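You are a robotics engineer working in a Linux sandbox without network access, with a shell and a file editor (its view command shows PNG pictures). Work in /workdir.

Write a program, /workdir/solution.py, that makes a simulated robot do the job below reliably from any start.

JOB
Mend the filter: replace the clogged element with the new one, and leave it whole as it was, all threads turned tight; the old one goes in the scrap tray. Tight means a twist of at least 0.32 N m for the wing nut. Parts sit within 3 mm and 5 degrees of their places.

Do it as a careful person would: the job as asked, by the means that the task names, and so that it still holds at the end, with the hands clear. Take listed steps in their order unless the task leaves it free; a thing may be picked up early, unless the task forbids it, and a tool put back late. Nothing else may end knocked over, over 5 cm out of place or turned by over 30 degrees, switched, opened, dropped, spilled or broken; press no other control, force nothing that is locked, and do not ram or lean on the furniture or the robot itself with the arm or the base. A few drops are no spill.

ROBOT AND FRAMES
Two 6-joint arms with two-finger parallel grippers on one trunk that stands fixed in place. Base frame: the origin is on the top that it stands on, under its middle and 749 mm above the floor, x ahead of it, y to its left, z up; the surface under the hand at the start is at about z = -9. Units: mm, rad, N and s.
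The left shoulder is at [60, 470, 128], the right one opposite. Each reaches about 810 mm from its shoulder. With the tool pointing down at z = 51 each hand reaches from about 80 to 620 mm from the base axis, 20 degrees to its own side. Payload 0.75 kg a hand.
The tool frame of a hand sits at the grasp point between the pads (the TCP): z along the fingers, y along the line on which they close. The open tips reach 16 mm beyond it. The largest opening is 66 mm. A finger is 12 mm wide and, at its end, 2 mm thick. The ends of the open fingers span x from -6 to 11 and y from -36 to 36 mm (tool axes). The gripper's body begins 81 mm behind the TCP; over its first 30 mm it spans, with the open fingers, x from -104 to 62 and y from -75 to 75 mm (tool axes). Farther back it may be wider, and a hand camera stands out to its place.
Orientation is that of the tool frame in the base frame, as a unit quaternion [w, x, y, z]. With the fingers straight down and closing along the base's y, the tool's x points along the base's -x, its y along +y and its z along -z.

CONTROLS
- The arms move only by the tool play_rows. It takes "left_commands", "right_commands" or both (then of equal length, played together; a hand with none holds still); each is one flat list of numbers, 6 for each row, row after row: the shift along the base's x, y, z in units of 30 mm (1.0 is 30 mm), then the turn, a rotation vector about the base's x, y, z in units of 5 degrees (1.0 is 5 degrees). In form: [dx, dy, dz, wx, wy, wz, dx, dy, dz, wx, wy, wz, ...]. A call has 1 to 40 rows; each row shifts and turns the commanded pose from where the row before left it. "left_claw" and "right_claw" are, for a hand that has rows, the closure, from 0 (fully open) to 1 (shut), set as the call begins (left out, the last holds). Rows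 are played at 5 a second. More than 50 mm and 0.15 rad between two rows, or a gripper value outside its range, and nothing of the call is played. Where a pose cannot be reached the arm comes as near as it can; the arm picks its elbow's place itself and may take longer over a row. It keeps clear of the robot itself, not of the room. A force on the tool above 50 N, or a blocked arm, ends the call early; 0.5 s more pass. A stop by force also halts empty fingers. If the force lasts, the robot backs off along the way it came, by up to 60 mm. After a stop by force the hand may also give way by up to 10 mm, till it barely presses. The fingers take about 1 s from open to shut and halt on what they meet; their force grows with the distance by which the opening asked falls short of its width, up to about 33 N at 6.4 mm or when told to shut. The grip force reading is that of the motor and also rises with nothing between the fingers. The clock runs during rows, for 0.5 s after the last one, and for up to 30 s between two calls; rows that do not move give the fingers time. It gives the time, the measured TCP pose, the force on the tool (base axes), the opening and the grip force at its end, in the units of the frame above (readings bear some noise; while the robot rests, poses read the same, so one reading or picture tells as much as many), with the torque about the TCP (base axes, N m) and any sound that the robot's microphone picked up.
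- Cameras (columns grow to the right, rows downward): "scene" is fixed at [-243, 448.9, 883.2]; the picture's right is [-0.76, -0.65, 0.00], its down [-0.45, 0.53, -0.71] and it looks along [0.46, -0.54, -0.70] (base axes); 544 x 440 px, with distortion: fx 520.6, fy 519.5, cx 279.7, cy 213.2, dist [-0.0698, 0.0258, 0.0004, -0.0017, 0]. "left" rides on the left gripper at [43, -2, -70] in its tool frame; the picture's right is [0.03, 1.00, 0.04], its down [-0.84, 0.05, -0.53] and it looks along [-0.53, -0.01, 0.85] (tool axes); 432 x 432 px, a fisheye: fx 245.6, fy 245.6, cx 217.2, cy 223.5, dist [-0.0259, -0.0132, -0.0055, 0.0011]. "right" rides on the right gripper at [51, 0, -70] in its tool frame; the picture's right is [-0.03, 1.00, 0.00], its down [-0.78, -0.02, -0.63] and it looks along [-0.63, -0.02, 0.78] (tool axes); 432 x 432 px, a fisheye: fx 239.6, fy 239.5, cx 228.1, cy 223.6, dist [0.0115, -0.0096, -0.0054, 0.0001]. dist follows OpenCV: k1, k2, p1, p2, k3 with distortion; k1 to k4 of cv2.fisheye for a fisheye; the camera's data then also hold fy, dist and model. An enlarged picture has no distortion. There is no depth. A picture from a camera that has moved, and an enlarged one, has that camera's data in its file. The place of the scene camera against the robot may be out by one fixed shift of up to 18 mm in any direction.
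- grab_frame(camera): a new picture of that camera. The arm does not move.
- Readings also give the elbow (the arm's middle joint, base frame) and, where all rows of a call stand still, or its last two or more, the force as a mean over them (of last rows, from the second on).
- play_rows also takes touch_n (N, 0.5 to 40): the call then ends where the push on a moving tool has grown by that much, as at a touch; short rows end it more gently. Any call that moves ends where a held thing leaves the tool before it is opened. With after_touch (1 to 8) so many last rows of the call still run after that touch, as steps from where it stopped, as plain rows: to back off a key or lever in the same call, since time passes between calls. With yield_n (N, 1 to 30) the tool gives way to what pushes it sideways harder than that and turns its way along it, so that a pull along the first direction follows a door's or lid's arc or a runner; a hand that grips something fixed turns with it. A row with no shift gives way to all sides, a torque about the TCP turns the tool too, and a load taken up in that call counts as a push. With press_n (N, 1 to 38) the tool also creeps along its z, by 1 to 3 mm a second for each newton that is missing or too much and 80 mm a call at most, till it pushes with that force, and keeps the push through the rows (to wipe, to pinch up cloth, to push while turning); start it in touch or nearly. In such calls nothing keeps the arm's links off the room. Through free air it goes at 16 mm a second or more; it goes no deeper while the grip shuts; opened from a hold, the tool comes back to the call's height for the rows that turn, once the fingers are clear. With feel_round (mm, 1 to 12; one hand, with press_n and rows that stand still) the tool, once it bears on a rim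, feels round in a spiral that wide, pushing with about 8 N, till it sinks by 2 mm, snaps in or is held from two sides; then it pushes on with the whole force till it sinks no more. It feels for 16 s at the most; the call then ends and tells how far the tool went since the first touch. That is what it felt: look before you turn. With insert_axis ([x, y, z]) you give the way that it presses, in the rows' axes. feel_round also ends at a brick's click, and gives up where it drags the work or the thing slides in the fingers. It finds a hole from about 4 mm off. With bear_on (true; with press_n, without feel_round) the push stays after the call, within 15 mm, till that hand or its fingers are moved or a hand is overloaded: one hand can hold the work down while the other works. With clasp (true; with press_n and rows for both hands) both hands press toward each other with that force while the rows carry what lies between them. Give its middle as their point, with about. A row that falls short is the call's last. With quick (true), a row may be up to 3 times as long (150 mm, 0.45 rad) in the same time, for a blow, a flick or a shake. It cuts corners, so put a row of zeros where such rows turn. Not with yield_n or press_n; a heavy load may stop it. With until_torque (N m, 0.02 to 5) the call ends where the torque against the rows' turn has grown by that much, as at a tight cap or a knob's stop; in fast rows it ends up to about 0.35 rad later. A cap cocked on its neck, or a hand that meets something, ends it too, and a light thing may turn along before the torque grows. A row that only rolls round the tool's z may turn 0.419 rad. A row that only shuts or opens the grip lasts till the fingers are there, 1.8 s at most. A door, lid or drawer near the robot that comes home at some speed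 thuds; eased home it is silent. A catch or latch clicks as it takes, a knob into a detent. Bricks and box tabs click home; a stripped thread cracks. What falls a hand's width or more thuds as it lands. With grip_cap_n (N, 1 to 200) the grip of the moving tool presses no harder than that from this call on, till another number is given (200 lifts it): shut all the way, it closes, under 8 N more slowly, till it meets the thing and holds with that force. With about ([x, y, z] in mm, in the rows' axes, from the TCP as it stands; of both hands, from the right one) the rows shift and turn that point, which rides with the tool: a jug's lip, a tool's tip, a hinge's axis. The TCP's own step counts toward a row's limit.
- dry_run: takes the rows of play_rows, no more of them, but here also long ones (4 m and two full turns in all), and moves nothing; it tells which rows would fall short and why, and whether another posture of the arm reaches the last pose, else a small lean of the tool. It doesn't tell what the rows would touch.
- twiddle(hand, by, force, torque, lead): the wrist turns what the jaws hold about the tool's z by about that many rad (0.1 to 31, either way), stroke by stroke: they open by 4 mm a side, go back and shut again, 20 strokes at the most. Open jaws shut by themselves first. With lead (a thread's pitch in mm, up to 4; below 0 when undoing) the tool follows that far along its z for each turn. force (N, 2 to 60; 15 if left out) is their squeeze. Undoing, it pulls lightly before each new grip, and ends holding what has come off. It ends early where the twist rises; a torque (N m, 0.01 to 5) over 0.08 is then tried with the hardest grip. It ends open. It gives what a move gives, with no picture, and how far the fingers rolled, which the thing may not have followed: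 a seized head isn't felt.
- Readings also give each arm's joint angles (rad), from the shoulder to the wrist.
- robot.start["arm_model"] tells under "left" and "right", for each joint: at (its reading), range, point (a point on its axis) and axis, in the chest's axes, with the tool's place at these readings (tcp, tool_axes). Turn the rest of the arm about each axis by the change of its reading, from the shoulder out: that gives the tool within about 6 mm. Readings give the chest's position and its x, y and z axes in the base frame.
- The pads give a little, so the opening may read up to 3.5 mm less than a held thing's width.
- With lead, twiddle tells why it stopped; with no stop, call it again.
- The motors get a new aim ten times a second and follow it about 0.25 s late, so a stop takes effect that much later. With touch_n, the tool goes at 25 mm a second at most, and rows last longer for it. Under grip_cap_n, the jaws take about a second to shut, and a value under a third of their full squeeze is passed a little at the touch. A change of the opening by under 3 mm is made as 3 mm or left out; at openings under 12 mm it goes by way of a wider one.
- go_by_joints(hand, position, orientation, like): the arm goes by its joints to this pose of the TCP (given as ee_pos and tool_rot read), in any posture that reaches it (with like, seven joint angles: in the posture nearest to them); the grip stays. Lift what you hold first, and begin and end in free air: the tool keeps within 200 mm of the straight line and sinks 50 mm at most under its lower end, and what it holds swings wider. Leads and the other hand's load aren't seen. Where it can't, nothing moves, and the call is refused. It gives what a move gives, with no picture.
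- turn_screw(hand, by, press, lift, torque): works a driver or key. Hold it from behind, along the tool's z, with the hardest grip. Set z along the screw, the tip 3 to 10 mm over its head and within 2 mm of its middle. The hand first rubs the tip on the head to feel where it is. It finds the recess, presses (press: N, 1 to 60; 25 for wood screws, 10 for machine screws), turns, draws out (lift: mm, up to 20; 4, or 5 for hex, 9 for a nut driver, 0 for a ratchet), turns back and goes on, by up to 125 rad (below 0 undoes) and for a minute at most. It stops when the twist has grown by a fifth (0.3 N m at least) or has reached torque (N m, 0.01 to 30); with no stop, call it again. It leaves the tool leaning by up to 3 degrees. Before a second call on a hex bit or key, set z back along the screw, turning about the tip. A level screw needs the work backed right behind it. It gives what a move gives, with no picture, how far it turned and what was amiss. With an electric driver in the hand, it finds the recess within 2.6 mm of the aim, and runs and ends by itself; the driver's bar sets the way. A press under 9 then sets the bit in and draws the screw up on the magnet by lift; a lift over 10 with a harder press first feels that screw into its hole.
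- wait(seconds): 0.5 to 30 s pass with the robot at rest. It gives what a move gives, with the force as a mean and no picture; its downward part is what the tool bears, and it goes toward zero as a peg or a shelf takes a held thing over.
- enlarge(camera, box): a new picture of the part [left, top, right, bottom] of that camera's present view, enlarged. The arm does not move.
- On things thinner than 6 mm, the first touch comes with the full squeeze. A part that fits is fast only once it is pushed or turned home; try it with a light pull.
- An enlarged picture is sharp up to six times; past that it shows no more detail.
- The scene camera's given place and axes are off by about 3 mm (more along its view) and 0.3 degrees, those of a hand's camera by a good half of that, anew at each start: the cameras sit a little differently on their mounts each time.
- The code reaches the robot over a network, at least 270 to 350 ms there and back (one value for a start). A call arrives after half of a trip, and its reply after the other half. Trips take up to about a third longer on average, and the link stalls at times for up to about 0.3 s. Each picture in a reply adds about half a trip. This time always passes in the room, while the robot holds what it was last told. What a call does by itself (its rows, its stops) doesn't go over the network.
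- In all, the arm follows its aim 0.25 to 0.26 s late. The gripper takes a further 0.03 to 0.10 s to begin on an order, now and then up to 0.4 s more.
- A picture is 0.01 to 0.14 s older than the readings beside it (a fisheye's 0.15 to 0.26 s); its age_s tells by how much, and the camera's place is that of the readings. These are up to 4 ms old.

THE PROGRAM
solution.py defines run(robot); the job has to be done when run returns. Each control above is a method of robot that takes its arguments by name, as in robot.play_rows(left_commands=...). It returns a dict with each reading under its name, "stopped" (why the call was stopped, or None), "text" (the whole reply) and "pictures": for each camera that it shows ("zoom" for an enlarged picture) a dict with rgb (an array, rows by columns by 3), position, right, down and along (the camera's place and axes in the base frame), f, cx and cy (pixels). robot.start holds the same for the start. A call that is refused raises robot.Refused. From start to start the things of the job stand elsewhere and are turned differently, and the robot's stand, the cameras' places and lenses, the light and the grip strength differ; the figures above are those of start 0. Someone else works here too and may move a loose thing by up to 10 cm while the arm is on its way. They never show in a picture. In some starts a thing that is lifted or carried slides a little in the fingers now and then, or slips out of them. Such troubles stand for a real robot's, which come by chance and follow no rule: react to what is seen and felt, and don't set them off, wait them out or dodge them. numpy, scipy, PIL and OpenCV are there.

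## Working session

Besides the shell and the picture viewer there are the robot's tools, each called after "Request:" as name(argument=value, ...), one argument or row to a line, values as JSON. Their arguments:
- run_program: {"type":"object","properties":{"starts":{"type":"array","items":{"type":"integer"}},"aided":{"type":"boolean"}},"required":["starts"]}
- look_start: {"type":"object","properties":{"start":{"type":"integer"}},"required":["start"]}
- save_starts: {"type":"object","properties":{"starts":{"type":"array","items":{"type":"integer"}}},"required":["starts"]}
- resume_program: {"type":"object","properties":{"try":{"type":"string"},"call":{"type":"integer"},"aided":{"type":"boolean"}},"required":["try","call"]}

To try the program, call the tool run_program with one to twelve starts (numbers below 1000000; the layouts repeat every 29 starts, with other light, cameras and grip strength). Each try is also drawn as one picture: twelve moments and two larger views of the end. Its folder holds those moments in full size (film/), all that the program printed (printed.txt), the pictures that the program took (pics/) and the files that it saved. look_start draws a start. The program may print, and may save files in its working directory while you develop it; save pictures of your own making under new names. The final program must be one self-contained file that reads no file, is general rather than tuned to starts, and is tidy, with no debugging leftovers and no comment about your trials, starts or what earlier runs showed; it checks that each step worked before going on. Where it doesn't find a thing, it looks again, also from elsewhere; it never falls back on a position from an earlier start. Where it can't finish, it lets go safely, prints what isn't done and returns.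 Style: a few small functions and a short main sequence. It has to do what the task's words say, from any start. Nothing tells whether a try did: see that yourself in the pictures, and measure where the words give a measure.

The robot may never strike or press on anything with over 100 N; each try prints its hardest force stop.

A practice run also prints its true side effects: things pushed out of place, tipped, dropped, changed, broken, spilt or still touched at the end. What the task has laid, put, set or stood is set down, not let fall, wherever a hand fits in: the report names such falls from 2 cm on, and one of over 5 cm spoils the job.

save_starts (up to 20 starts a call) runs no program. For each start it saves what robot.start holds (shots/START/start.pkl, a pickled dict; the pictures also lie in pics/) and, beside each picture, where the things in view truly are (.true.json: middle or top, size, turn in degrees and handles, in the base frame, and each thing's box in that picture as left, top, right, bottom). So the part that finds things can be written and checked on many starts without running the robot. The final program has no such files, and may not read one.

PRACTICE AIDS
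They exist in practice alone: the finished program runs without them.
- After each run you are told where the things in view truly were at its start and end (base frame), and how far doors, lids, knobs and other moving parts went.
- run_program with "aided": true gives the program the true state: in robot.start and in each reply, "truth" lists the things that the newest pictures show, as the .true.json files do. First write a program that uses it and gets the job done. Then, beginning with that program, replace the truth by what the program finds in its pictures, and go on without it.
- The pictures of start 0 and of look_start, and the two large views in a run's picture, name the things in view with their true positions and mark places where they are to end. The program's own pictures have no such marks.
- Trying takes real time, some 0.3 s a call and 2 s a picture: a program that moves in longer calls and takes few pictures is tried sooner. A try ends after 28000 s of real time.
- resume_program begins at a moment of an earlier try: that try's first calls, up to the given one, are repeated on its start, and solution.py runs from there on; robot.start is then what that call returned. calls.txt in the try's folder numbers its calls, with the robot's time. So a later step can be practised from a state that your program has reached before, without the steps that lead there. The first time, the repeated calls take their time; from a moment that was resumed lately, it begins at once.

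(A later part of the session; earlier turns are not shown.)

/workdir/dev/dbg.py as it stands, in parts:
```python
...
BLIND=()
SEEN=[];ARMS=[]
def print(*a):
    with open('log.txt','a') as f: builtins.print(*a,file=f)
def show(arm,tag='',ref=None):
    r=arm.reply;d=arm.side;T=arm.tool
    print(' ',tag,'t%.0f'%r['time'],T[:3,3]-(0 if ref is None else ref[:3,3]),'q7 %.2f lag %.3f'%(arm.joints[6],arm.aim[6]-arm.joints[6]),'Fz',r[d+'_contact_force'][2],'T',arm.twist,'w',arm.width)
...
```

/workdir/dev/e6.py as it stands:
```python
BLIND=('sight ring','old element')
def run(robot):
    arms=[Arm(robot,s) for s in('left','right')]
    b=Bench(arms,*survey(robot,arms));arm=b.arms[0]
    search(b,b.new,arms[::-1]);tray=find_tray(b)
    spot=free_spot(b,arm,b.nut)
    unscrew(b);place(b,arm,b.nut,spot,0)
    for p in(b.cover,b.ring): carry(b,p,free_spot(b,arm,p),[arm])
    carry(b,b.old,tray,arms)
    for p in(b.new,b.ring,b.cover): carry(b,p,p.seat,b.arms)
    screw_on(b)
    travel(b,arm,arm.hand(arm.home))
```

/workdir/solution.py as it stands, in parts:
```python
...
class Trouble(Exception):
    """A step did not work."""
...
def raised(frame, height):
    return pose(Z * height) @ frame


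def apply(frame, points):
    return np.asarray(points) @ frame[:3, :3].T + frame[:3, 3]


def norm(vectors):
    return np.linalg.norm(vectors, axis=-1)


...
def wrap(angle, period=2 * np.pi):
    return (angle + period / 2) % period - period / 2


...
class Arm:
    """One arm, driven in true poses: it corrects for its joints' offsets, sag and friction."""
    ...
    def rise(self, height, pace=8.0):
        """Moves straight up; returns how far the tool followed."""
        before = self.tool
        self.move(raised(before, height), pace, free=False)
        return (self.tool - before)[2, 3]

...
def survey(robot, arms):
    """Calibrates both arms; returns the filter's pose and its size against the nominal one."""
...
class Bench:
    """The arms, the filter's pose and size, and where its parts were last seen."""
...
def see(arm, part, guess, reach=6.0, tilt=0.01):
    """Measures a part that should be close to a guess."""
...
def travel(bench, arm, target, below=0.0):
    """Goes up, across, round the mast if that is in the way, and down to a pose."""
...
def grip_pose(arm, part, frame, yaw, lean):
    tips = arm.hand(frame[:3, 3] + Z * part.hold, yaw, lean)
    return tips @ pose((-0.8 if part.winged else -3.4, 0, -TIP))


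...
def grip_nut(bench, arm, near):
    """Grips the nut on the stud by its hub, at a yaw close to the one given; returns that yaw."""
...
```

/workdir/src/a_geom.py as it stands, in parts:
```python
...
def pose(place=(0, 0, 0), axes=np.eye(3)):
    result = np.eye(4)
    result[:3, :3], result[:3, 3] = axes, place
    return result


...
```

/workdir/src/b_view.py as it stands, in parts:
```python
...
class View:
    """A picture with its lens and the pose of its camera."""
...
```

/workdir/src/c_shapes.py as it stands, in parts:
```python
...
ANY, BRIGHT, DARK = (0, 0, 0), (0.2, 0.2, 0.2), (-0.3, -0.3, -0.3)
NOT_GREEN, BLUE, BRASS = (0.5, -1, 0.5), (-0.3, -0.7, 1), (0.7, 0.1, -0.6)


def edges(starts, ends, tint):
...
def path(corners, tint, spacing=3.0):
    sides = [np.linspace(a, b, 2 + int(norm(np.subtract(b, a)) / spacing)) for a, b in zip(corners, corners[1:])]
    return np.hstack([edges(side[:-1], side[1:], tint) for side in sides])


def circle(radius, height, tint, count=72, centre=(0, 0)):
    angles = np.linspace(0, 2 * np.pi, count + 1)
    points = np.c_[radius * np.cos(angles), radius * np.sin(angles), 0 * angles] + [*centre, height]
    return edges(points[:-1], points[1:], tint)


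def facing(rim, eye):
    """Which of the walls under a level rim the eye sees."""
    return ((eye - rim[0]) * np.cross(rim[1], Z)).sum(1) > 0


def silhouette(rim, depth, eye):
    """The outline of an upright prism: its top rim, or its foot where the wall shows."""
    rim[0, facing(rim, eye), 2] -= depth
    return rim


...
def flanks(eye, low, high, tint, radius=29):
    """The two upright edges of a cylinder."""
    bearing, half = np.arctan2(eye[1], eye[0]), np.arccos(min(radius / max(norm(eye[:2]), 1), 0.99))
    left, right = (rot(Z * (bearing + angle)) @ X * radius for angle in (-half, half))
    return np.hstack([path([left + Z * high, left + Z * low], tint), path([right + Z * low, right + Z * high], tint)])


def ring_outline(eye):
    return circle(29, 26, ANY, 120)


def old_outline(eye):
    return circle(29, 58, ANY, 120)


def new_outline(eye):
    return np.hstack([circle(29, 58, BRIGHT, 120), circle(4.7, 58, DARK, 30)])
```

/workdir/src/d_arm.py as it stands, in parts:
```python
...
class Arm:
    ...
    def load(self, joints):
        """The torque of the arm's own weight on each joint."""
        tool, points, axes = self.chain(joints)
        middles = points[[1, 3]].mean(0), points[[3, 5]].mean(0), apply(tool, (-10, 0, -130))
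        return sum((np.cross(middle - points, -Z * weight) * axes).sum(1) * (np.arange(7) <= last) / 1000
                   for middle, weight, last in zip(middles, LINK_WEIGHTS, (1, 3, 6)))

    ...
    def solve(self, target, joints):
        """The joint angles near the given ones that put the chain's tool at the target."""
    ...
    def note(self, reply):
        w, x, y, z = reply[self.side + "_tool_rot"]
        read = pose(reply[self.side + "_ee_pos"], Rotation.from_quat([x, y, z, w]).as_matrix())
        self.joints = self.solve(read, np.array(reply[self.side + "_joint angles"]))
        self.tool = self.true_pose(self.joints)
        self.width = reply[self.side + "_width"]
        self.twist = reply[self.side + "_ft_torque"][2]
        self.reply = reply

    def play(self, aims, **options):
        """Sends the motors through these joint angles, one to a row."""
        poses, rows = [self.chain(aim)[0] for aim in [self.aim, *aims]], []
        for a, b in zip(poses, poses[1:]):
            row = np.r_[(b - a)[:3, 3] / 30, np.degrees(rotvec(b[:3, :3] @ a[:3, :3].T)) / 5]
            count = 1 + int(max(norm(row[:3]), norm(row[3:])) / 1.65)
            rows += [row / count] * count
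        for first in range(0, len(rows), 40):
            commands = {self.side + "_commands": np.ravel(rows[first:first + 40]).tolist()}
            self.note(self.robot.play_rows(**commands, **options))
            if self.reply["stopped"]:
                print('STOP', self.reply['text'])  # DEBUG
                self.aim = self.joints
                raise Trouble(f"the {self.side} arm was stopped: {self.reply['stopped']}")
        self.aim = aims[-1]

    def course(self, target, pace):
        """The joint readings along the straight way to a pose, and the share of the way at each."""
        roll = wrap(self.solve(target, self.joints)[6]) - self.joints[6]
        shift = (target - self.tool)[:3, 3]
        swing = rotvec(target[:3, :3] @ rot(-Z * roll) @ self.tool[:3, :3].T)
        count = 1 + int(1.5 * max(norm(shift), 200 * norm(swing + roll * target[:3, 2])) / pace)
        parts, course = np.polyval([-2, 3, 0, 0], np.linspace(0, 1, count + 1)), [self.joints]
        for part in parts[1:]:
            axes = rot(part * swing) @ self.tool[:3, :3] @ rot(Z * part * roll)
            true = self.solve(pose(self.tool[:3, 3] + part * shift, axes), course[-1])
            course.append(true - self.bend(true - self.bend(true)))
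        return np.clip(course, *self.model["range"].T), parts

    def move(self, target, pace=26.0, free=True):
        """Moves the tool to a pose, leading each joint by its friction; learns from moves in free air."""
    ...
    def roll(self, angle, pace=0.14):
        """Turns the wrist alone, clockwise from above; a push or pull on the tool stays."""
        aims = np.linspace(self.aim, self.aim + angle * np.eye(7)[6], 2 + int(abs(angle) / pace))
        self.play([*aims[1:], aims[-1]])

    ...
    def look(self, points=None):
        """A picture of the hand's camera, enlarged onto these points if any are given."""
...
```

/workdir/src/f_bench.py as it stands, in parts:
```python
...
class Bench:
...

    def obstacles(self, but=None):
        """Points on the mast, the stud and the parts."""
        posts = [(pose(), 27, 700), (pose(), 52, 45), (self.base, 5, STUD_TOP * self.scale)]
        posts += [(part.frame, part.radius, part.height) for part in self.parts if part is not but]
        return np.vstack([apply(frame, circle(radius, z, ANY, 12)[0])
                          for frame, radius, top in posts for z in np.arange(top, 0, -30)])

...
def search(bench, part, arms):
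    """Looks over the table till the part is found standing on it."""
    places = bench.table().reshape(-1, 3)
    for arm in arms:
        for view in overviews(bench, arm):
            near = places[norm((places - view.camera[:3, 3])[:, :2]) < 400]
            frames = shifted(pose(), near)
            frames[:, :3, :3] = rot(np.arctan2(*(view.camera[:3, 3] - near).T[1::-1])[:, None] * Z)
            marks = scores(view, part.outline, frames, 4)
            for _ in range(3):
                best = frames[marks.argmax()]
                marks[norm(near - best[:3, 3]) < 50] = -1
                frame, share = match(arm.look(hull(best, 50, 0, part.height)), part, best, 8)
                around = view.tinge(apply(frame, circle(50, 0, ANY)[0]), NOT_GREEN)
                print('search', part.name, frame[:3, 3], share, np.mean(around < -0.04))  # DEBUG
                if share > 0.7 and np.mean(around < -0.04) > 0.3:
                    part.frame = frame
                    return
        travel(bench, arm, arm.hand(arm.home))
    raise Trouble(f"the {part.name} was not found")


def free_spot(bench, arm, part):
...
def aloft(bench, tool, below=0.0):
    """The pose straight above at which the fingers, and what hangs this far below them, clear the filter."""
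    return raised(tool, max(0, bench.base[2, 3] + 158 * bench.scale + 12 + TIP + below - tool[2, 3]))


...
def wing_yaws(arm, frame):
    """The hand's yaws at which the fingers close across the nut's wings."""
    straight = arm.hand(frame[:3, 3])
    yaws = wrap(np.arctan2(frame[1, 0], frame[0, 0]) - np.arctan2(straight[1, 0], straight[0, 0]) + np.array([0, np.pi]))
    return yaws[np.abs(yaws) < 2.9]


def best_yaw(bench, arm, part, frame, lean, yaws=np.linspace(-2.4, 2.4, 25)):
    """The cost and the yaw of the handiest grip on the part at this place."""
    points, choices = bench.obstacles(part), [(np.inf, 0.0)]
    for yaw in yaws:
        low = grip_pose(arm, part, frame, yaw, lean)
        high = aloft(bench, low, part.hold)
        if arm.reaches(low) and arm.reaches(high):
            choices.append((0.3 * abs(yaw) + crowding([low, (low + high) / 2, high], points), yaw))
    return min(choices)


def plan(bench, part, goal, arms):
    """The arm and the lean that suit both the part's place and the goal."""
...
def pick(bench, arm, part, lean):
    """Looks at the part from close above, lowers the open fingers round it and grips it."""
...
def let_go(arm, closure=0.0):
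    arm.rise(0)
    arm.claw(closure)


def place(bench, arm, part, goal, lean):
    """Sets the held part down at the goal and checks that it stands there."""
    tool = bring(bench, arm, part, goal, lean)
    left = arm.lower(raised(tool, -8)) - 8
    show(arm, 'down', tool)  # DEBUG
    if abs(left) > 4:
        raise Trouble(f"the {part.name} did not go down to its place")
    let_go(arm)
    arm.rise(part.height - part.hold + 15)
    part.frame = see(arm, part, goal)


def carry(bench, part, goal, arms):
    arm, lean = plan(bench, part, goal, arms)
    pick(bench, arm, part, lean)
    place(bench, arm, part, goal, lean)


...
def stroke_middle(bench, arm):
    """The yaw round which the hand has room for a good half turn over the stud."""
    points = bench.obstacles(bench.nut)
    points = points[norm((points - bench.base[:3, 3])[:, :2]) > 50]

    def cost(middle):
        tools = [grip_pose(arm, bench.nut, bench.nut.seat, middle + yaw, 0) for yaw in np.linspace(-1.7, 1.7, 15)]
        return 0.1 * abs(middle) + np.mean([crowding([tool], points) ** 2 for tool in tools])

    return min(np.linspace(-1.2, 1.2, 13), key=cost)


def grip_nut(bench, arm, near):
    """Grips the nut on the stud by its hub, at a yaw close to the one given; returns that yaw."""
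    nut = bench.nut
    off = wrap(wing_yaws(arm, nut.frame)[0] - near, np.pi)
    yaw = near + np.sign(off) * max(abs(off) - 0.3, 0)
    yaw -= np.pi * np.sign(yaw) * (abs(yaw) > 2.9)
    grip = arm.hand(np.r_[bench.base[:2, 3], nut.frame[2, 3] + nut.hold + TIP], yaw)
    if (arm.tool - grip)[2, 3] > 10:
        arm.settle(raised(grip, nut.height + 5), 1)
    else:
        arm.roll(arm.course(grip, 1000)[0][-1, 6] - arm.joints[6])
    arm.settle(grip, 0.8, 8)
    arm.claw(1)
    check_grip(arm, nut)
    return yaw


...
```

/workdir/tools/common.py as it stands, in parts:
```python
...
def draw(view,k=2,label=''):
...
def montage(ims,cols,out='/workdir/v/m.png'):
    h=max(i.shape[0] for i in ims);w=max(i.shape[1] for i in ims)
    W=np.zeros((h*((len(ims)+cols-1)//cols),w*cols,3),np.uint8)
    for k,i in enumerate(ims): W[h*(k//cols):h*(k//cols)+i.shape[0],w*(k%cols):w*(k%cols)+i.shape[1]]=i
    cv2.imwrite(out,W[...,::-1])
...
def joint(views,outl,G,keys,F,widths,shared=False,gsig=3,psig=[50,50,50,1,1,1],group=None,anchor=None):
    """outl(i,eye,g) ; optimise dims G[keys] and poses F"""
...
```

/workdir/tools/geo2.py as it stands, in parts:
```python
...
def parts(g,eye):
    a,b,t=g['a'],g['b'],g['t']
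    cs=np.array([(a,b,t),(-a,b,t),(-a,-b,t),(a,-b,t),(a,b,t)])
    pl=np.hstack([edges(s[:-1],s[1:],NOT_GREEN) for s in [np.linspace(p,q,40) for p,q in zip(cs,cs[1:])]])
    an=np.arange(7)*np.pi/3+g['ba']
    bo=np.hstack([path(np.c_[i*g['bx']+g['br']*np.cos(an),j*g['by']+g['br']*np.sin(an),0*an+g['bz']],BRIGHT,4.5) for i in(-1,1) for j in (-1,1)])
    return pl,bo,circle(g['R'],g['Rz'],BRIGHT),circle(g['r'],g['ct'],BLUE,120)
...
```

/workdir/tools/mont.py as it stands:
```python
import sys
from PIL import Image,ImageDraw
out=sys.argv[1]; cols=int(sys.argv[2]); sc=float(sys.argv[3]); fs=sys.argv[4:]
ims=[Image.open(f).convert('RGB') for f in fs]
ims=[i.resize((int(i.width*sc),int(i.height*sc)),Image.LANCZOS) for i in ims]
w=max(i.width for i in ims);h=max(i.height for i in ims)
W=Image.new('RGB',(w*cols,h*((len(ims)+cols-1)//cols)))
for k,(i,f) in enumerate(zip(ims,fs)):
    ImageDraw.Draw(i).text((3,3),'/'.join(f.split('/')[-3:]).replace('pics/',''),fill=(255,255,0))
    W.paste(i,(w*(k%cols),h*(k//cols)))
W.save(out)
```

```bash
cd /workdir
cat >> tools/common.py <<'E'
def loadseen(run):
    out=[]
    with open(glob.glob(f'/workdir/runs/{run}/seen.pkl')[0],'rb') as f:
        while 1:
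            try: d=pickle.load(f)
            except EOFError: return out
            d['lens']['rgb']=cv2.imdecode(d['lens']['rgb'],1);out.append(d)
def viewof(d):
    v=View(d['lens'],d['gains']);v.camera=d['camera'];return v
E
cat > tools/seen.py <<'E'
from common import *
S=loadseen(sys.argv[1]);ims=[]
for i in map(int,sys.argv[4:]):
    d=S[i];ims.append(draw(viewof(d),float(sys.argv[3]),f"{i} {d['name']} {d['share']:.2f}"))
montage(ims,int(sys.argv[2]))
E
cd tools; python3 seen.py 013_start16 4 .9 22 23 24 25 26 27 28 19
```

```text
(no output)
```

View /workdir/v/m.png

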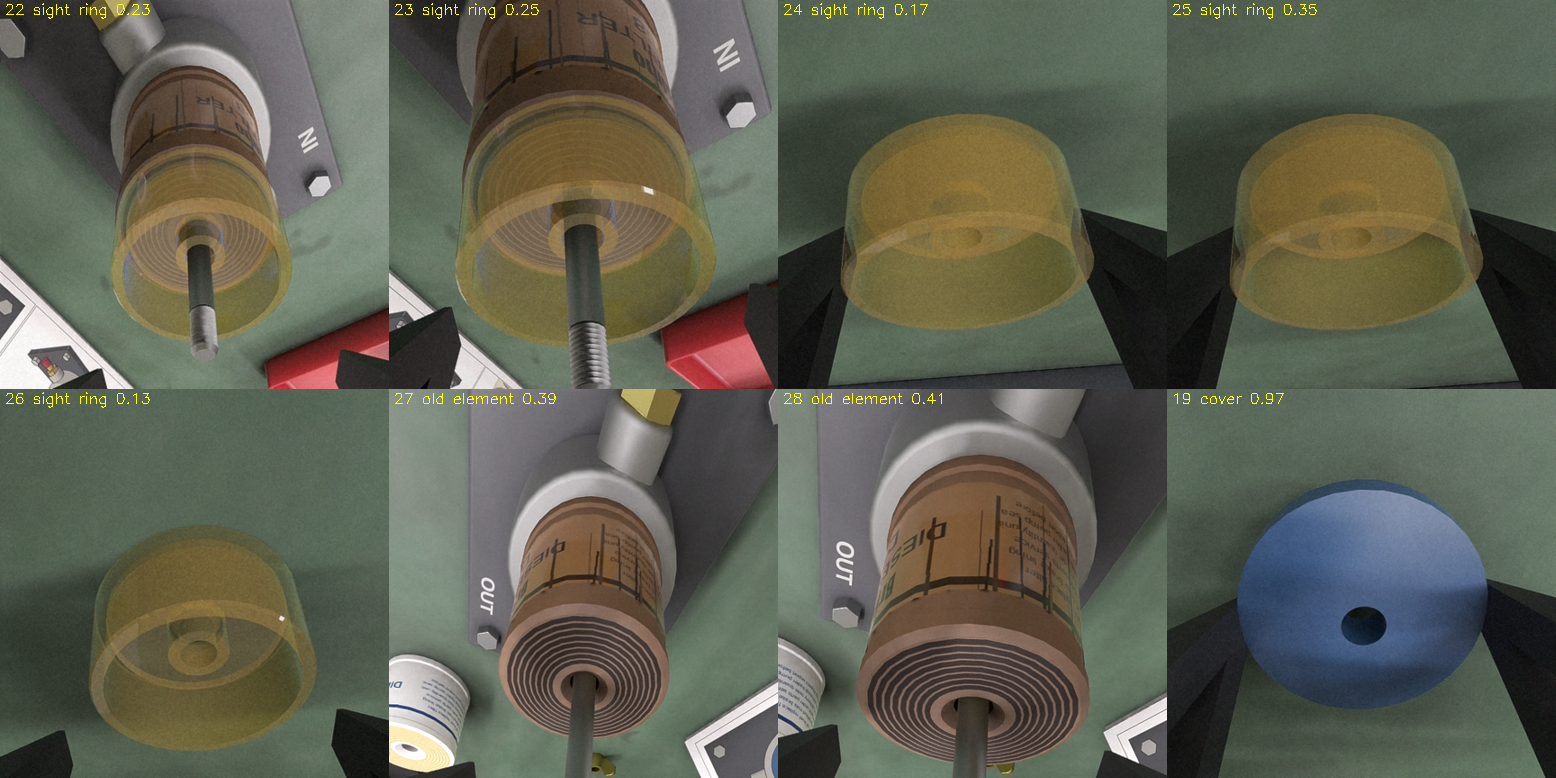

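```bash
cd /workdir/tools && cat > out1.py <<'E'
from common import *
S=loadseen('013_start16');ims=[]
AMBER=(0.9,-0.3,-0.5);BROWN=(1,-.7,-.3)
def ring(i,eye,g):
    foot=circle(g['rf'],g['zf'],AMBER,72)
    return np.hstack([circle(29,26,AMBER,120),circle(g['ri'],26,np.negative(AMBER),72),foot[:,facing(circle(29,0,ANY,72),eye)],flanks(eye,2,24,AMBER,g['rs'])])*np.array([s,1,1])[:,None,None]
def old(i,eye,g):
    foot=circle(g['rf'],g['zf'],BROWN,72);top=circle(29,58,BROWN,120);top[2,facing(top,eye)]=BRIGHT
    return np.hstack([top,foot[:,facing(circle(29,0,ANY,72),eye)],flanks(eye,8,46,BROWN,g['rs'])])*np.array([s,1,1])[:,None,None]
for f,ix,G in((ring,[22,23,24,25,26],dict(ri=26,rf=29,zf=0,rs=29)),(old,[27,28],dict(rf=29,zf=0,rs=28))):
    s=S[ix[0]]['scale'];V=[viewof(S[i]) for i in ix];F=[S[i]['guess'] for i in ix]
    if f is ring: F[4]=pose([5,1,1])@F[4]
    A=list(F)
    joint(V,f,G,[],F,[8,5,3],psig=[3,3,3,.003,.003,.001],anchor=A)
    joint(V,f,G,list(G),F,[3,2,2,1.5,1.5],psig=[3,3,3,.003,.003,.001],anchor=A)
    for a,b in zip(A,F): print((b-a)[:3,3],np.degrees(b[:2,2]))
    ims+=[draw(v,.9) for v in V]
montage(ims,4)
E
python3 out1.py
```

```text
median px 0.732 {'ri': 26.0, 'rf': 29.0, 'zf': 0.0, 'rs': 29.0}
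median px 0.346 {'ri': 25.34, 'rf': 28.99, 'zf': 0.84, 'rs': 29.08}
[-0.48 -0.08 -1.12] [0.04 0.04]
[-0.17 -0.31 -0.53] [0.16 0.09]
[-0.21 -0.44  0.01] [-0.16  0.24]
[-0.19 -0.45  0.01] [0.03 0.37]
[ 0.17  1.16 -0.35] [-0.   -0.13]
median px 0.313 {'rf': 29.0, 'zf': 0.0, 'rs': 28.0}
median px 0.106 {'rf': 28.92, 'zf': 1.36, 'rs': 28.42}
[-0.29  0.15 -1.78] [ 0.01 -0.05]
[-0.28 -0.03 -1.29] [-0.01  0.01]
```

View /workdir/v/m.png

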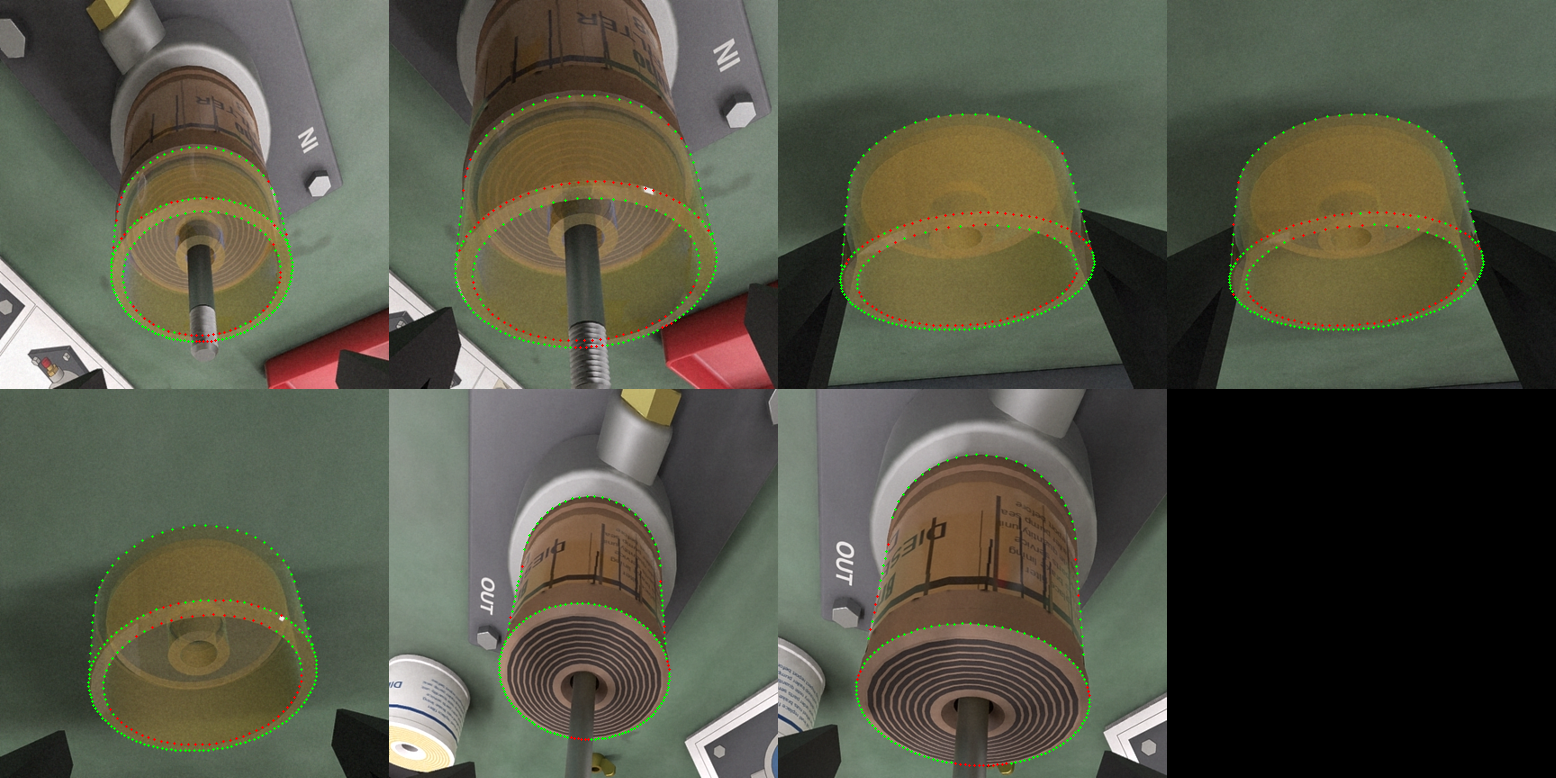

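```bash
cd /workdir && cat > tools/ed.py <<'E'
def sub(f,*pairs):
    f='/workdir/'+f;s=open(f).read()
    for a,b in zip(pairs[::2],pairs[1::2]):
        assert s.count(a)==1,(s.count(a),a);s=s.replace(a,b)
    open(f,'w').write(s)
def func(f,name,text):
    """replace a top-level function/class or a method (name starting with 4 spaces)"""
    import re
    f='/workdir/'+f;s=open(f).read();ind=name[:len(name)-len(name.lstrip())]
    m=re.search(r'^%s(def|class) %s\b.*?(?=\n+^ {0,%d}\S|\Z)'%(ind,name.strip(),len(ind)),s,re.S|re.M);assert m,name
    s=s[:m.start()]+text.strip('\n')+s[m.end():]
    open(f,'w').write(re.sub(r'\n{4,}','\n\n\n',s).rstrip('\n')+'\n')
E
cat > /tmp/p.py <<'E'
import sys;sys.path.insert(0,'/workdir/tools')
from ed import *
sub('src/c_shapes.py','(0.7, 0.1, -0.6)\n','(0.7, 0.1, -0.6)\nAMBER, BROWN = (0.9, -0.3, -0.5), (1, -0.7, -0.3)\n')
func('src/c_shapes.py','ring_outline','''
def can_outline(eye, height, waist, tint):
    return np.hstack([silhouette(circle(29, height, tint, 120), height, eye), flanks(eye, 2, height - 2, tint, waist)])


def near_half(rim, eye):
    return rim[:, facing(rim, eye)]


def ring_outline(eye):
    return np.hstack([can_outline(eye, 25.3, 29, AMBER), near_half(circle(25.3, 25.3, np.negative(AMBER)), eye)])
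''')
func('src/c_shapes.py','old_outline','''
def old_outline(eye):
    return np.hstack([can_outline(eye, 56.7, 28.4, BROWN), near_half(circle(29, 56.7, BRIGHT, 120), eye)])
''')
func('src/c_shapes.py','new_outline','''
def new_outline(eye):
    return np.hstack([circle(29, 56.7, BRIGHT, 120), circle(4.7, 56.7, DARK, 20), near_half(circle(29, 0, ANY, 120), eye)])
''')
F='src/f_bench.py'
sub(F,'''    def obstacles(self, but=None):
        """Points on the mast, the stud and the parts."""''','''    def obstacles(self, site):
        """Points on the mast, the stud and the parts, except on what stands at the site of the work."""''',
'''for part in self.parts if part is not but]
        return np.vstack([apply(frame, circle(radius, z, ANY, 12)[0])
                          for frame, radius, top in posts for z in np.arange(top, 0, -30)])''','''for part in self.parts]
        return np.vstack([apply(frame, circle(radius, z, ANY, 12)[0]) for frame, radius, top in posts
                          if norm((frame - site)[:2, 3]) > 20 for z in np.arange(top, 0, -30)])''',
'bench.obstacles(part), [','bench.obstacles(frame), [',
'''bench.obstacles(bench.nut)
    points = points[norm((points - bench.base[:3, 3])[:, :2]) > 50]
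''','''bench.obstacles(bench.base)
''',
'arm.roll(arm.course(grip, 1000)[0][-1, 6] - arm.joints[6])','arm.roll(arm.roll_to(grip))',
'yaws[np.abs(yaws) < 2.9]','yaws[np.abs(yaws) < 2.8]','(abs(yaw) > 2.9)','(abs(yaw) > 2.85)',
'np.mean(around < -0.04) > 0.3','np.mean(around < -0.02) > 0.3',
'''    arm, lean = plan(bench, part, goal, arms)
    pick(bench, arm, part, lean)
    place(bench, arm, part, goal, lean)
''','''    for _ in range(3):
        arm, lean = plan(bench, part, goal, arms)
        try:
            pick(bench, arm, part, lean)
            return place(bench, arm, part, goal, lean)
        except Trouble as trouble:
            print('TROUBLE', trouble)
            let_go(arm)
            arm.move(aloft(bench, arm.tool))
            arm.look()
            arm.robot.grab_frame(camera='scene')
    raise Trouble("gave up")
''',
'left = arm.lower(raised(tool, -8)) - 8','left = arm.lower(tool, 8)','arm.lower(raised(tool, -8))','arm.lower(tool, 8)')
F='src/d_arm.py'
sub(F,'''    def course(self''','''    def roll_to(self, target):
        """How far the wrist has to turn for this pose."""
        return wrap(self.solve(target, self.joints)[6] - self.errors[6]) - self.joints[6]

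    def course(self''','roll = wrap(self.solve(target, self.joints)[6]) - self.joints[6]','roll = self.roll_to(target)',
"                print('STOP', self.reply['text'])  # DEBUG\n","",
'''        self.twist =''','''        self.push = reply[self.side + "_contact_force"][2]
        self.twist =''')
func(F,'    lower','''
    def lower(self, target, beyond=0.0):
        """Goes down to a pose or beyond it in short steps, till something bears the tool; returns the way left."""
        stalls = 0
        while stalls < 3 and (left := (self.tool - target)[2, 3]) > 1 - beyond:
            self.move(raised(target, max(left - np.clip(left / 3, 2.5, 5), -beyond)), 4, free=False)
            LOW.append('%.1f/%.0f' % ((self.tool - target)[2, 3], self.push))  # DEBUG
            stalls = stalls + 1 + (self.push > 9) + (self.push > 14) if (self.tool - target)[2, 3] > left - 1 else 0
        print('    lower', *LOW); LOW.clear()  # DEBUG
        return (self.tool - target)[2, 3]
''')
sub('dev/dbg.py','SEEN=[];','SEEN=[];LOW=[];')
sub('dev/e6.py',"BLIND=('sight ring','old element')\n","")
E
python3 /tmp/p.py; cat src/*.py dev/dbg.py dev/e6.py > solution.py; python3 -c "import solution"
```

```text
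(no output)
```

Request:
run_program(
  starts=[16,9,28,5],
)

```text
start 16: the program crashed; ended at 656 s after 316 calls; force stops 0; side effects: none; picture: runs/014_start16/film.png
truly, at the start (base frame, mm): new element middle [155.0, -274.0, 28.0], turned -106.0 degrees; sight ring middle [235.0, -138.0, 108.0], turned -88.0 degrees; filter cover middle [235.0, -138.0, 128.0], turned -88.0 degrees; wing nut middle [235.0, -138.0, 148.0], turned -88.0 degrees; clogged element middle [235.0, -138.0, 65.0], turned -88.0 degrees; scrap tray top [209.0, 155.0, 3.0], turned -84.0 degrees; diesel filter box middle [577.0, 419.0, 34.0], turned -112.0 degrees; diesel filter box middle [581.0, 539.0, 34.0], turned -100.0 degrees; leaflet middle [492.0, -68.0, 123.0], turned -101.0 degrees
truly, at the end (base frame, mm): new element middle [155.0, -274.0, 28.0], turned -106.0 degrees; sight ring middle [401.0, -473.0, 12.0], turned -152.0 degrees; filter cover middle [292.0, -417.0, 6.0], turned -138.0 degrees; wing nut middle [304.0, -309.0, 11.0], turned 50.0 degrees; clogged element middle [204.0, 162.0, 32.0], turned -76.0 degrees; scrap tray top [209.0, 155.0, 3.0], turned -84.0 degrees; leaflet middle [492.0, -68.0, 123.0], turned -101.0 degrees; scrap tray middle [209.0, 155.0, 16.0], turned -84.0 degrees
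Traceback (most recent call last):
  File "solution.py", line 944, in run
    carry(b,b.old,tray,arms)
    ~~~~~^^^^^^^^^^^^^^^^^^^
  File "solution.py", line 839, in carry
    raise Trouble("gave up")
<run_path>.Trouble: gave up

start 9: the program crashed; ended at 244 s after 103 calls; force stops 1, the hardest at 50 N; side effects: us filter nut is still touched; us filter nut was turned back after it was tightened; picture: runs/014_start9/film.png
truly, at the start (base frame, mm): new element middle [122.0, -169.0, 25.0], turned 65.0 degrees; sight ring middle [295.0, -73.0, 109.0], turned -88.0 degrees; filter cover middle [295.0, -73.0, 131.0], turned -88.0 degrees; wing nut middle [295.0, -73.0, 154.0], turned 26.0 degrees; clogged element middle [295.0, -73.0, 64.0], turned -88.0 degrees; scrap tray top [178.0, 194.0, -3.0], turned -75.0 degrees; leaflet middle [603.0, -100.0, 136.0], turned -88.0 degrees; diesel filter box middle [620.0, 469.0, 29.0], turned -130.0 degrees; diesel filter box middle [606.0, 582.0, 29.0], turned -95.0 degrees; scrap tray middle [178.0, 194.0, 10.0], turned -75.0 degrees
truly, at the end (base frame, mm): new element middle [122.0, -169.0, 25.0], turned 65.0 degrees; sight ring middle [295.0, -73.0, 109.0], turned -88.0 degrees; filter cover middle [295.0, -73.0, 131.0], turned -88.0 degrees; wing nut middle [295.0, -73.0, 159.0], turned -77.0 degrees; clogged element middle [295.0, -73.0, 64.0], turned -88.0 degrees; scrap tray top [178.0, 194.0, -3.0], turned -75.0 degrees; leaflet middle [603.0, -100.0, 136.0], turned -88.0 degrees; scrap tray middle [178.0, 194.0, 10.0], turned -75.0 degrees
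Traceback (most recent call last):
  File "solution.py", line 942, in run
    unscrew(b);place(b,arm,b.nut,spot,0)
               ~~~~~^^^^^^^^^^^^^^^^^^^^
  File "solution.py", line 817, in place
    tool = bring(bench, arm, part, goal, lean)
  File "solution.py", line 801, in bring
    travel(bench, arm, raised(tool, entry + 20), part.hold)
    ~~~~~~^^^^^^^^^^^^^^^^^^^^^^^^^^^^^^^^^^^^^^^^^^^^^^^^^
  File "solution.py", line 725, in travel
    arm.move(end)
    ~~~~~~~~^^^^^
  File "solution.py", line 385, in move
    self.play(aims + aims[-1:] * 2)
    ~~~~~~~~~^^^^^^^^^^^^^^^^^^^^^^
  File "solution.py", line 359, in play
    raise Trouble(f"the {self.side} arm was stopped: {self.reply['stopped']}")
<run_path>.Trouble: the right arm was stopped: stopped in row 9 (right hand): the force on the tool passed its limit at 50 N (the readings are from after the stop); the commanded pose is now the measured one

start 28: the program crashed; ended at 101 s after 48 calls; force stops 0; side effects: us filter nut is still touched; picture: runs/014_start28/film.png
truly, at the start (base frame, mm): new element middle [233.0, -32.0, 21.0], turned 75.0 degrees; sight ring middle [317.0, 29.0, 94.0], turned -89.0 degrees; filter cover middle [317.0, 29.0, 113.0], turned -89.0 degrees; wing nut middle [317.0, 29.0, 131.0], turned -89.0 degrees; clogged element middle [317.0, 29.0, 54.0], turned -89.0 degrees; scrap tray top [164.0, 268.0, -3.0], turned -119.0 degrees; scrap tray middle [164.0, 268.0, 10.0], turned -119.0 degrees; leaflet middle [519.0, -3.0, 136.0], turned -97.0 degrees; test oil bottle middle [639.0, -531.0, 108.0], turned -107.0 degrees
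truly, at the end (base frame, mm): new element middle [233.0, -32.0, 21.0], turned 75.0 degrees; sight ring middle [317.0, 29.0, 94.0], turned -89.0 degrees; filter cover middle [317.0, 29.0, 113.0], turned -89.0 degrees; wing nut middle [317.0, 29.0, 131.0], turned -89.0 degrees; clogged element middle [317.0, 29.0, 54.0], turned -89.0 degrees; scrap tray top [164.0, 268.0, -3.0], turned -119.0 degrees; leaflet middle [519.0, -3.0, 136.0], turned -97.0 degrees; scrap tray middle [164.0, 268.0, 10.0], turned -119.0 degrees
Traceback (most recent call last):
  File "solution.py", line 942, in run
    unscrew(b);place(b,arm,b.nut,spot,0)
    ~~~~~~~^^^
  File "solution.py", line 880, in unscrew
    arm.roll(yaw - middle - 1.6)
    ~~~~~~~~^^^^^^^^^^^^^^^^^^^^
  File "solution.py", line 416, in roll
    self.play([*aims[1:], aims[-1]])
    ~~~~~~~~~^^^^^^^^^^^^^^^^^^^^^^^
  File "solution.py", line 359, in play
    raise Trouble(f"the {self.side} arm was stopped: {self.reply['stopped']}")
<run_path>.Trouble: the left arm was stopped: stopped in row 7 (left hand): the arm was blocked; the commanded pose is now the measured one

start 5: the program crashed; ended at 158 s after 57 calls; force stops 0; side effects: none; picture: runs/014_start5/film.png
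truly, at the start (base frame, mm): new element middle [191.0, -138.0, 26.0], turned -136.0 degrees; sight ring middle [262.0, 0.0, 104.0], turned -95.0 degrees; filter cover middle [262.0, 0.0, 124.0], turned -95.0 degrees; wing nut middle [262.0, 0.0, 144.0], turned 165.0 degrees; clogged element middle [262.0, 0.0, 62.0], turned -95.0 degrees; scrap tray top [190.0, 220.0, 1.0], turned -114.0 degrees; scrap tray middle [190.0, 220.0, 14.0], turned -114.0 degrees; leaflet middle [506.0, 7.0, 122.0], turned -81.0 degrees
truly, at the end (base frame, mm): new element middle [191.0, -138.0, 26.0], turned -136.0 degrees; sight ring middle [262.0, 0.0, 104.0], turned -95.0 degrees; filter cover middle [262.0, 0.0, 124.0], turned -95.0 degrees; wing nut middle [262.0, 0.0, 144.0], turned 165.0 degrees; clogged element middle [262.0, 0.0, 62.0], turned -95.0 degrees; scrap tray top [190.0, 220.0, 1.0], turned -114.0 degrees; scrap tray middle [190.0, 220.0, 14.0], turned -114.0 degrees; test oil bottle middle [580.0, -547.0, 109.0], turned -119.0 degrees
Traceback (most recent call last):
  File "solution.py", line 941, in run
    spot=free_spot(b,arm,b.nut)
  File "solution.py", line 669, in free_spot
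    raise Trouble(f"there is no room to lay the {part.name} down")
<run_path>.Trouble: there is no room to lay the wing nut down
```

```bash
cd /workdir && tail -n +31 runs/014_start16/log.txt | cut -c1-150; echo; cat runs/014_start9/log.txt | tail -n 7; echo;  cat runs/014_start28/log.txt runs/014_start5/log.txt; python3 tools/mont.py v/m.png 4 .8 runs/014_start5/pics/0[3-9]*_left.png runs/014_start5/pics/0[3-9]*_right.png $(ls runs/014_start28/film/* | tail -n 1)
```

```text
    see14 wing nut 0.79 d [-0.2 -0.3 -1.1] seat [  73.9 -168.7 -113.3] tilt [-0.2  0.8] hand [-0.6 -0.1 21.7]
    see15 wing nut 0.78 d [-0.   0.   0.1] seat [  71.5 -170.4 -125.7] tilt [ 0.1 -0.4] hand [-0.6 -0.  21.6]
    lower 7.6/2 5.0/2 2.8/4 2.6/14 2.6/16
  down t371 [1.7 0.4 2.6] q7 -0.03 lag -0.017 Fz 15.6 T 0.01 w 15.8
    see16 wing nut 0.94 d [1.6 0.6 2.2] seat [  72.9 -170.2 -135.2] tilt [-0.2 -0.6] hand [ 1.9  1.3 56.8]
plan cover right lean 0.00 cost 0.00 [ 228.7 -134.2  118.2] [ 290.  -415.    -4.8]
    see17 cover 0.97 d [-0.3 -0.1  0.5] seat [-0.3 -0.1  0.5] tilt [-0. -0.] hand [ 5.8 -0.1 66.8]
    see18 cover 0.97 d [ 0.3 -0.2  0.5] seat [-0.  -0.3  0.9] tilt [-0.  -0.1] hand [ 4.1 -0.2 37.2]
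    lower 12.3/3 10.4/3 9.9/3 8.7/3 7.1/2 5.8/1 5.7/3 4.7/3 4.7/2
TROUBLE the fingers did not get round the cover
plan cover right lean 0.00 cost 0.00 [ 228.7 -134.5  119.2] [ 290.  -415.    -4.8]
    see19 cover 0.97 d [-0.1  0.2 -0.5] seat [-0.1 -0.1  0.4] tilt [ 0.1 -0. ] hand [ 4.1  0.3 66.5]
    see20 cover 0.98 d [-0.1 -0.1  0.4] seat [-0.2 -0.2  0.9] tilt [-0. -0.] hand [ 4.4  0.2 38.1]
    lower 10.7/3 6.9/3 4.4/4 1.9/4 0.1/4
  at t438 [0.2 0.2 0.1] q7 -0.02 lag -0.010 Fz 3.7 T -0.06 w 66.0
  shut t439 [ 0.4  0.5 -0.3] q7 -0.02 lag -0.011 Fz 4.9 T -0.09 w 57.4
    see21 cover 0.96 d [-0.1 -0.1  0.2] seat [  61.6 -281.2 -100.6] tilt [0.2 0.2] hand [ 4.3 -0.  19.6]
    see22 cover 0.94 d [-0. -0.  0.] seat [  60.8 -280.5 -112. ] tilt [ 0.1 -0. ] hand [ 4.3 -0.  19.6]
    lower 6.4/2 4.2/2 3.4/10 3.3/12
  down t463 [1.5 0.2 3.3] q7 -0.02 lag -0.025 Fz 12.3 T 0.02 w 57.4
    see23 cover 0.96 d [1.4 1.  3.1] seat [  62.6 -279.8 -120. ] tilt [-0.1 -0.1] hand [ 2.8  0.  46.2]
plan sight ring right lean 0.00 cost 0.00 [ 228.7 -134.2   91.6] [ 400.  -470.    -4.8]
    see24 sight ring 0.79 d [-0.2 -0.4 -0.6] seat [-0.2 -0.4 -0.6] tilt [-0.  -0.2] hand [ 5.7 -1.1 79. ]
    see25 sight ring 0.82 d [ 0.  -0.1  0.6] seat [-0.1 -0.5 -0. ] tilt [0.1 0. ] hand [ 4.  -0.1 51.6]
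    lower 16.4/2 13.1/3 9.6/3 7.6/3 6.3/3 4.9/3 3.6/3 1.9/4 1.2/3 1.2/2 1.2/4
  at t518 [-0.   0.   0.3] q7 -0.02 lag -0.018 Fz 1.6 T -0.09 w 66.0
  shut t519 [-0.  -0.1  0.1] q7 -0.02 lag -0.015 Fz 3.1 T 0.04 w 57.8
    see26 sight ring 0.97 d [0.2 0.  0.1] seat [ 172.4 -335.1  -72. ] tilt [-0.1  0. ] hand [ 3.2 -0.1 27.3]
    see27 sight ring 0.96 d [-0.  0.  0.] seat [ 171.2 -336.   -85.1] tilt [ 0.1 -0. ] hand [ 3.2 -0.  27.3]
    lower 7.4/3 5.2/4 3.4/2 1.5/4 1.3/12 1.4/7
  down t548 [0.9 0.4 1.4] q7 -0.02 lag -0.010 Fz 7.4 T 0.01 w 57.8
    see28 sight ring 0.95 d [1.3 0.6 1.3] seat [ 172.6 -335.2  -95.1] tilt [-0.1 -0.1] hand [ 2.5  0.  57.8]
plan old element left lean 0.56 cost 0.56 [ 228.7 -134.2   32.1] [199.1 160.5  -0.8]
    see29 old element 0.89 d [-0.2 -0.  -0.3] seat [-0.2 -0.  -0.3] tilt [-0.   0.1] hand [55.3 -0.7 96.3]
    see30 old element 0.84 d [-0.4  0.2  0.5] seat [-0.5  0.1  0.2] tilt [0.  0.1] hand [42.1  0.2 73. ]
    lower 20.7/4 16.2/4 11.9/4 7.0/0 6.8/2 6.8/3 4.6/1 -0.4/2
  at t602 [ 0.  -0.2 -1.8] q7 -0.01 lag -0.011 Fz -2.0 T 0.07 w 66.0
  shut t604 [-0.6 -0.5 -1.5] q7 -0.03 lag 0.003 Fz -0.2 T -0.03 w 57.3
    see31 old element 0.51 d [ 2.4 -7.4 -0.3] seat [-26.  289.8  -8.8] tilt [ 1.6 -2.4] hand [17.3 -0.3 51.9]
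    see32 old element 0.45 d [ 0.2  0.1 -0. ] seat [-29.3 295.6 -22.2] tilt [ 0.2 -0.1] hand [17.3 -0.1 51.9]
TROUBLE the old element is not where it was expected
plan old element left lean 0.56 cost 0.56 [ 228.2 -134.1   32.3] [199.1 160.5  -0.8]
    see33 old element 0.08 d [-11.3   7.1  -3.7] seat [-11.9   7.2  -3.5] tilt [-0.1  0.1] hand [69.  -9.7 98.8]
TROUBLE the old element is not where it was expected
plan old element left lean 0.56 cost 0.56 [ 228.2 -134.1   32.3] [199.1 160.5  -0.8]
    see34 old element 0.06 d [-13.    4.3  -5.3] seat [-13.5   4.5  -5.1] tilt [ 0.4 -0.1] hand [65.2 -9.  99. ]
TROUBLE the old element is not where it was expected

  off t196 [ 1.9 -1.1 26.9] q7 -1.57 lag -0.010 Fz 2.4 T -0.17 w 16.8
    see6 wing nut 0.75 d [ 0.3 -0.3  0.3] seat [-0.1  0.1  5.3] tilt [ 0.2 -0. ] hand [-2.4 -0.1 21.6]
  off t215 [ 1.6 -1.  26.4] q7 -1.57 lag -0.012 Fz 4.7 T -0.11 w 17.4
    see7 wing nut 0.71 d [-0.2  0.1  0.9] seat [-0.3  0.2  6.2] tilt [ 0.4 -0.1] hand [-2.2 -0.  20.3]
  off t235 [ 1.5 -0.9 29.4] q7 -1.57 lag -0.014 Fz 4.7 T -0.14 w 16.5
    see8 wing nut 0.73 d [-0.   0.   0.6] seat [-0.3  0.2  6.8] tilt [0.6 0. ] hand [-2.3 -0.  22.6]
TEXT 243.6 right stops so far: 1, the hardest at 50 N stopped in row 9 (right hand): the force on the tool passed its limit at 50 N (the readings are from after the stop); the commanded pose is now the measured one

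cal [316.1  30.3  -7.9] [54.8  0.8]
search new element [235.7 -30.4  -8.1] 0.8425260926261166 0.6388888888888888
tray [164. 270.] [172. 136.]
    see0 wing nut 0.83 d [ 0.3 -0.3 -0.9] seat [ 0.3 -0.3 -0.9] tilt [ 0.5 -0.1] hand [-0.1 -0.6 60. ]
TEXT 100.8 left stops so far: 1 stopped in row 7 (left hand): the arm was blocked; the commanded pose is now the measured one
sight right 0.3876244951964944 [268.8   5.9  -3.3]
cal [261.6   0.9  -3.1] [57.9  0.7]
search new element [ 190.7 -136.6   -4.2] 0.8621643319421884 0.8333333333333334
tray [192. 224.] [168. 127.]
```

View /workdir/v/m.png

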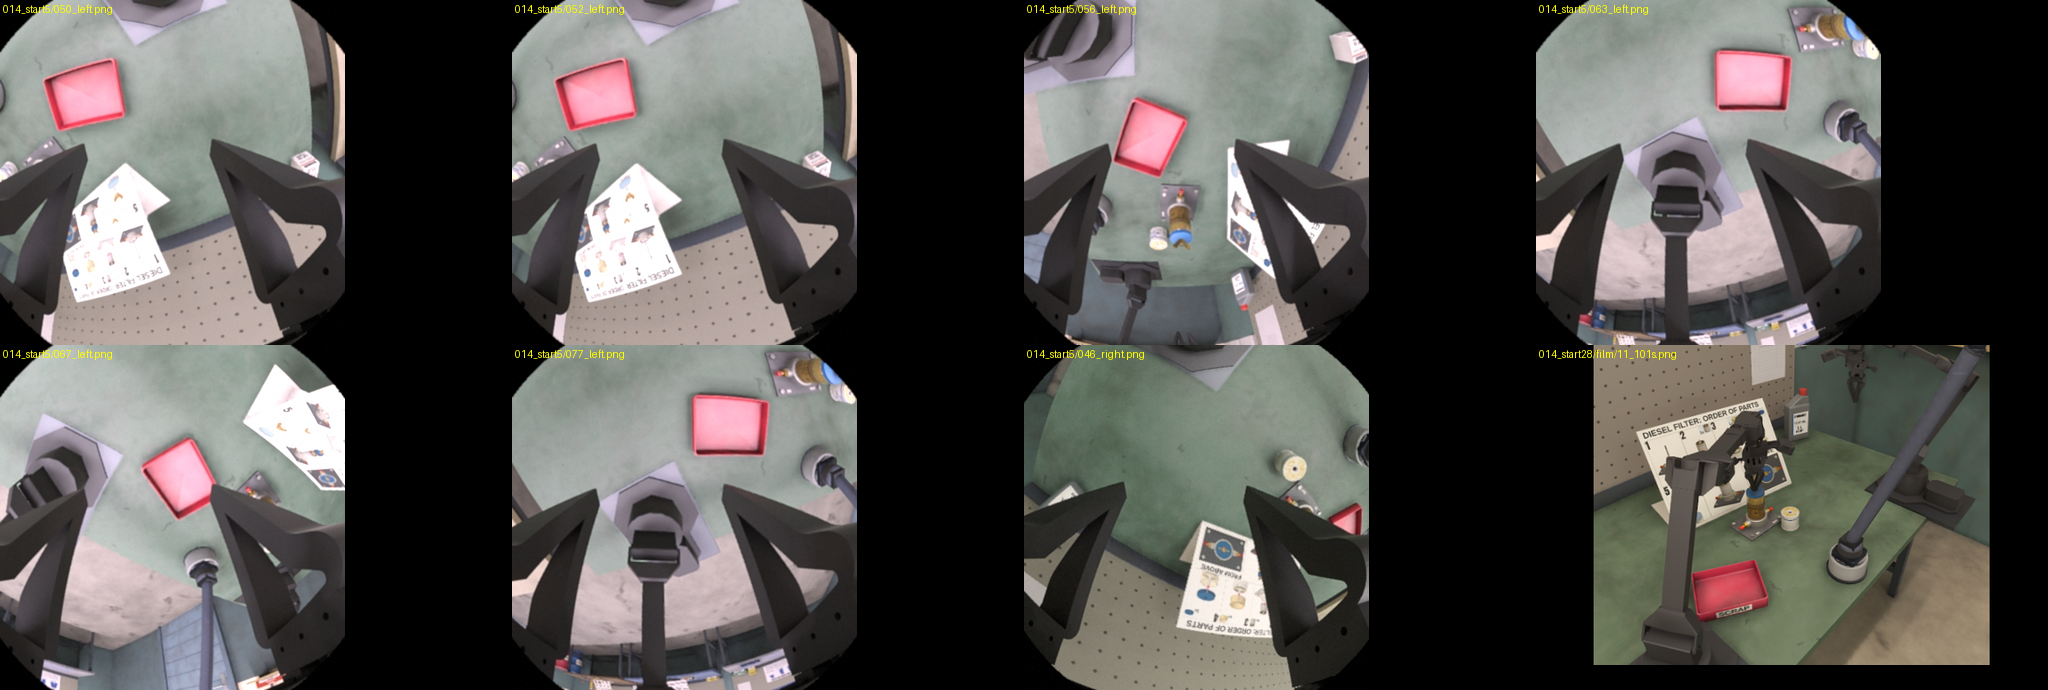

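```bash
cd /workdir
cat > dev/e7.py <<'E'
def run(robot):
    arms=[Arm(robot,s) for s in('left','right')]
    bench=Bench(arms,*survey(robot,arms))
    arm, nut = bench.arms[0], bench.nut
    travel(bench, arm, raised(grip_pose(arm, nut, nut.frame, 0, 0), 40))
    nut.frame = see(arm, nut, nut.frame, 2)
    grip_nut(bench, arm, -1.6)
    try:
        for i in range(16):
            arm.roll(-.1);show(arm,'off',nut.seat)
            if i%4==3: see(arm,nut,nut.frame,2)
        for i in range(60):
            arm.roll(.03 if arm.twist>.28 else .15);show(arm,'on',nut.seat)
            if arm.twist>1.5: break
        see(arm,nut,nut.frame,2)
    except Trouble: show(arm,'x',nut.seat)
    let_go(arm);arm.rise(60)
E
cat src/*.py dev/dbg.py dev/e7.py > solution.py; cd tools; python3 seen.py 014_start16 4 .9 31 32 24 28
```

```text
(no output)
```

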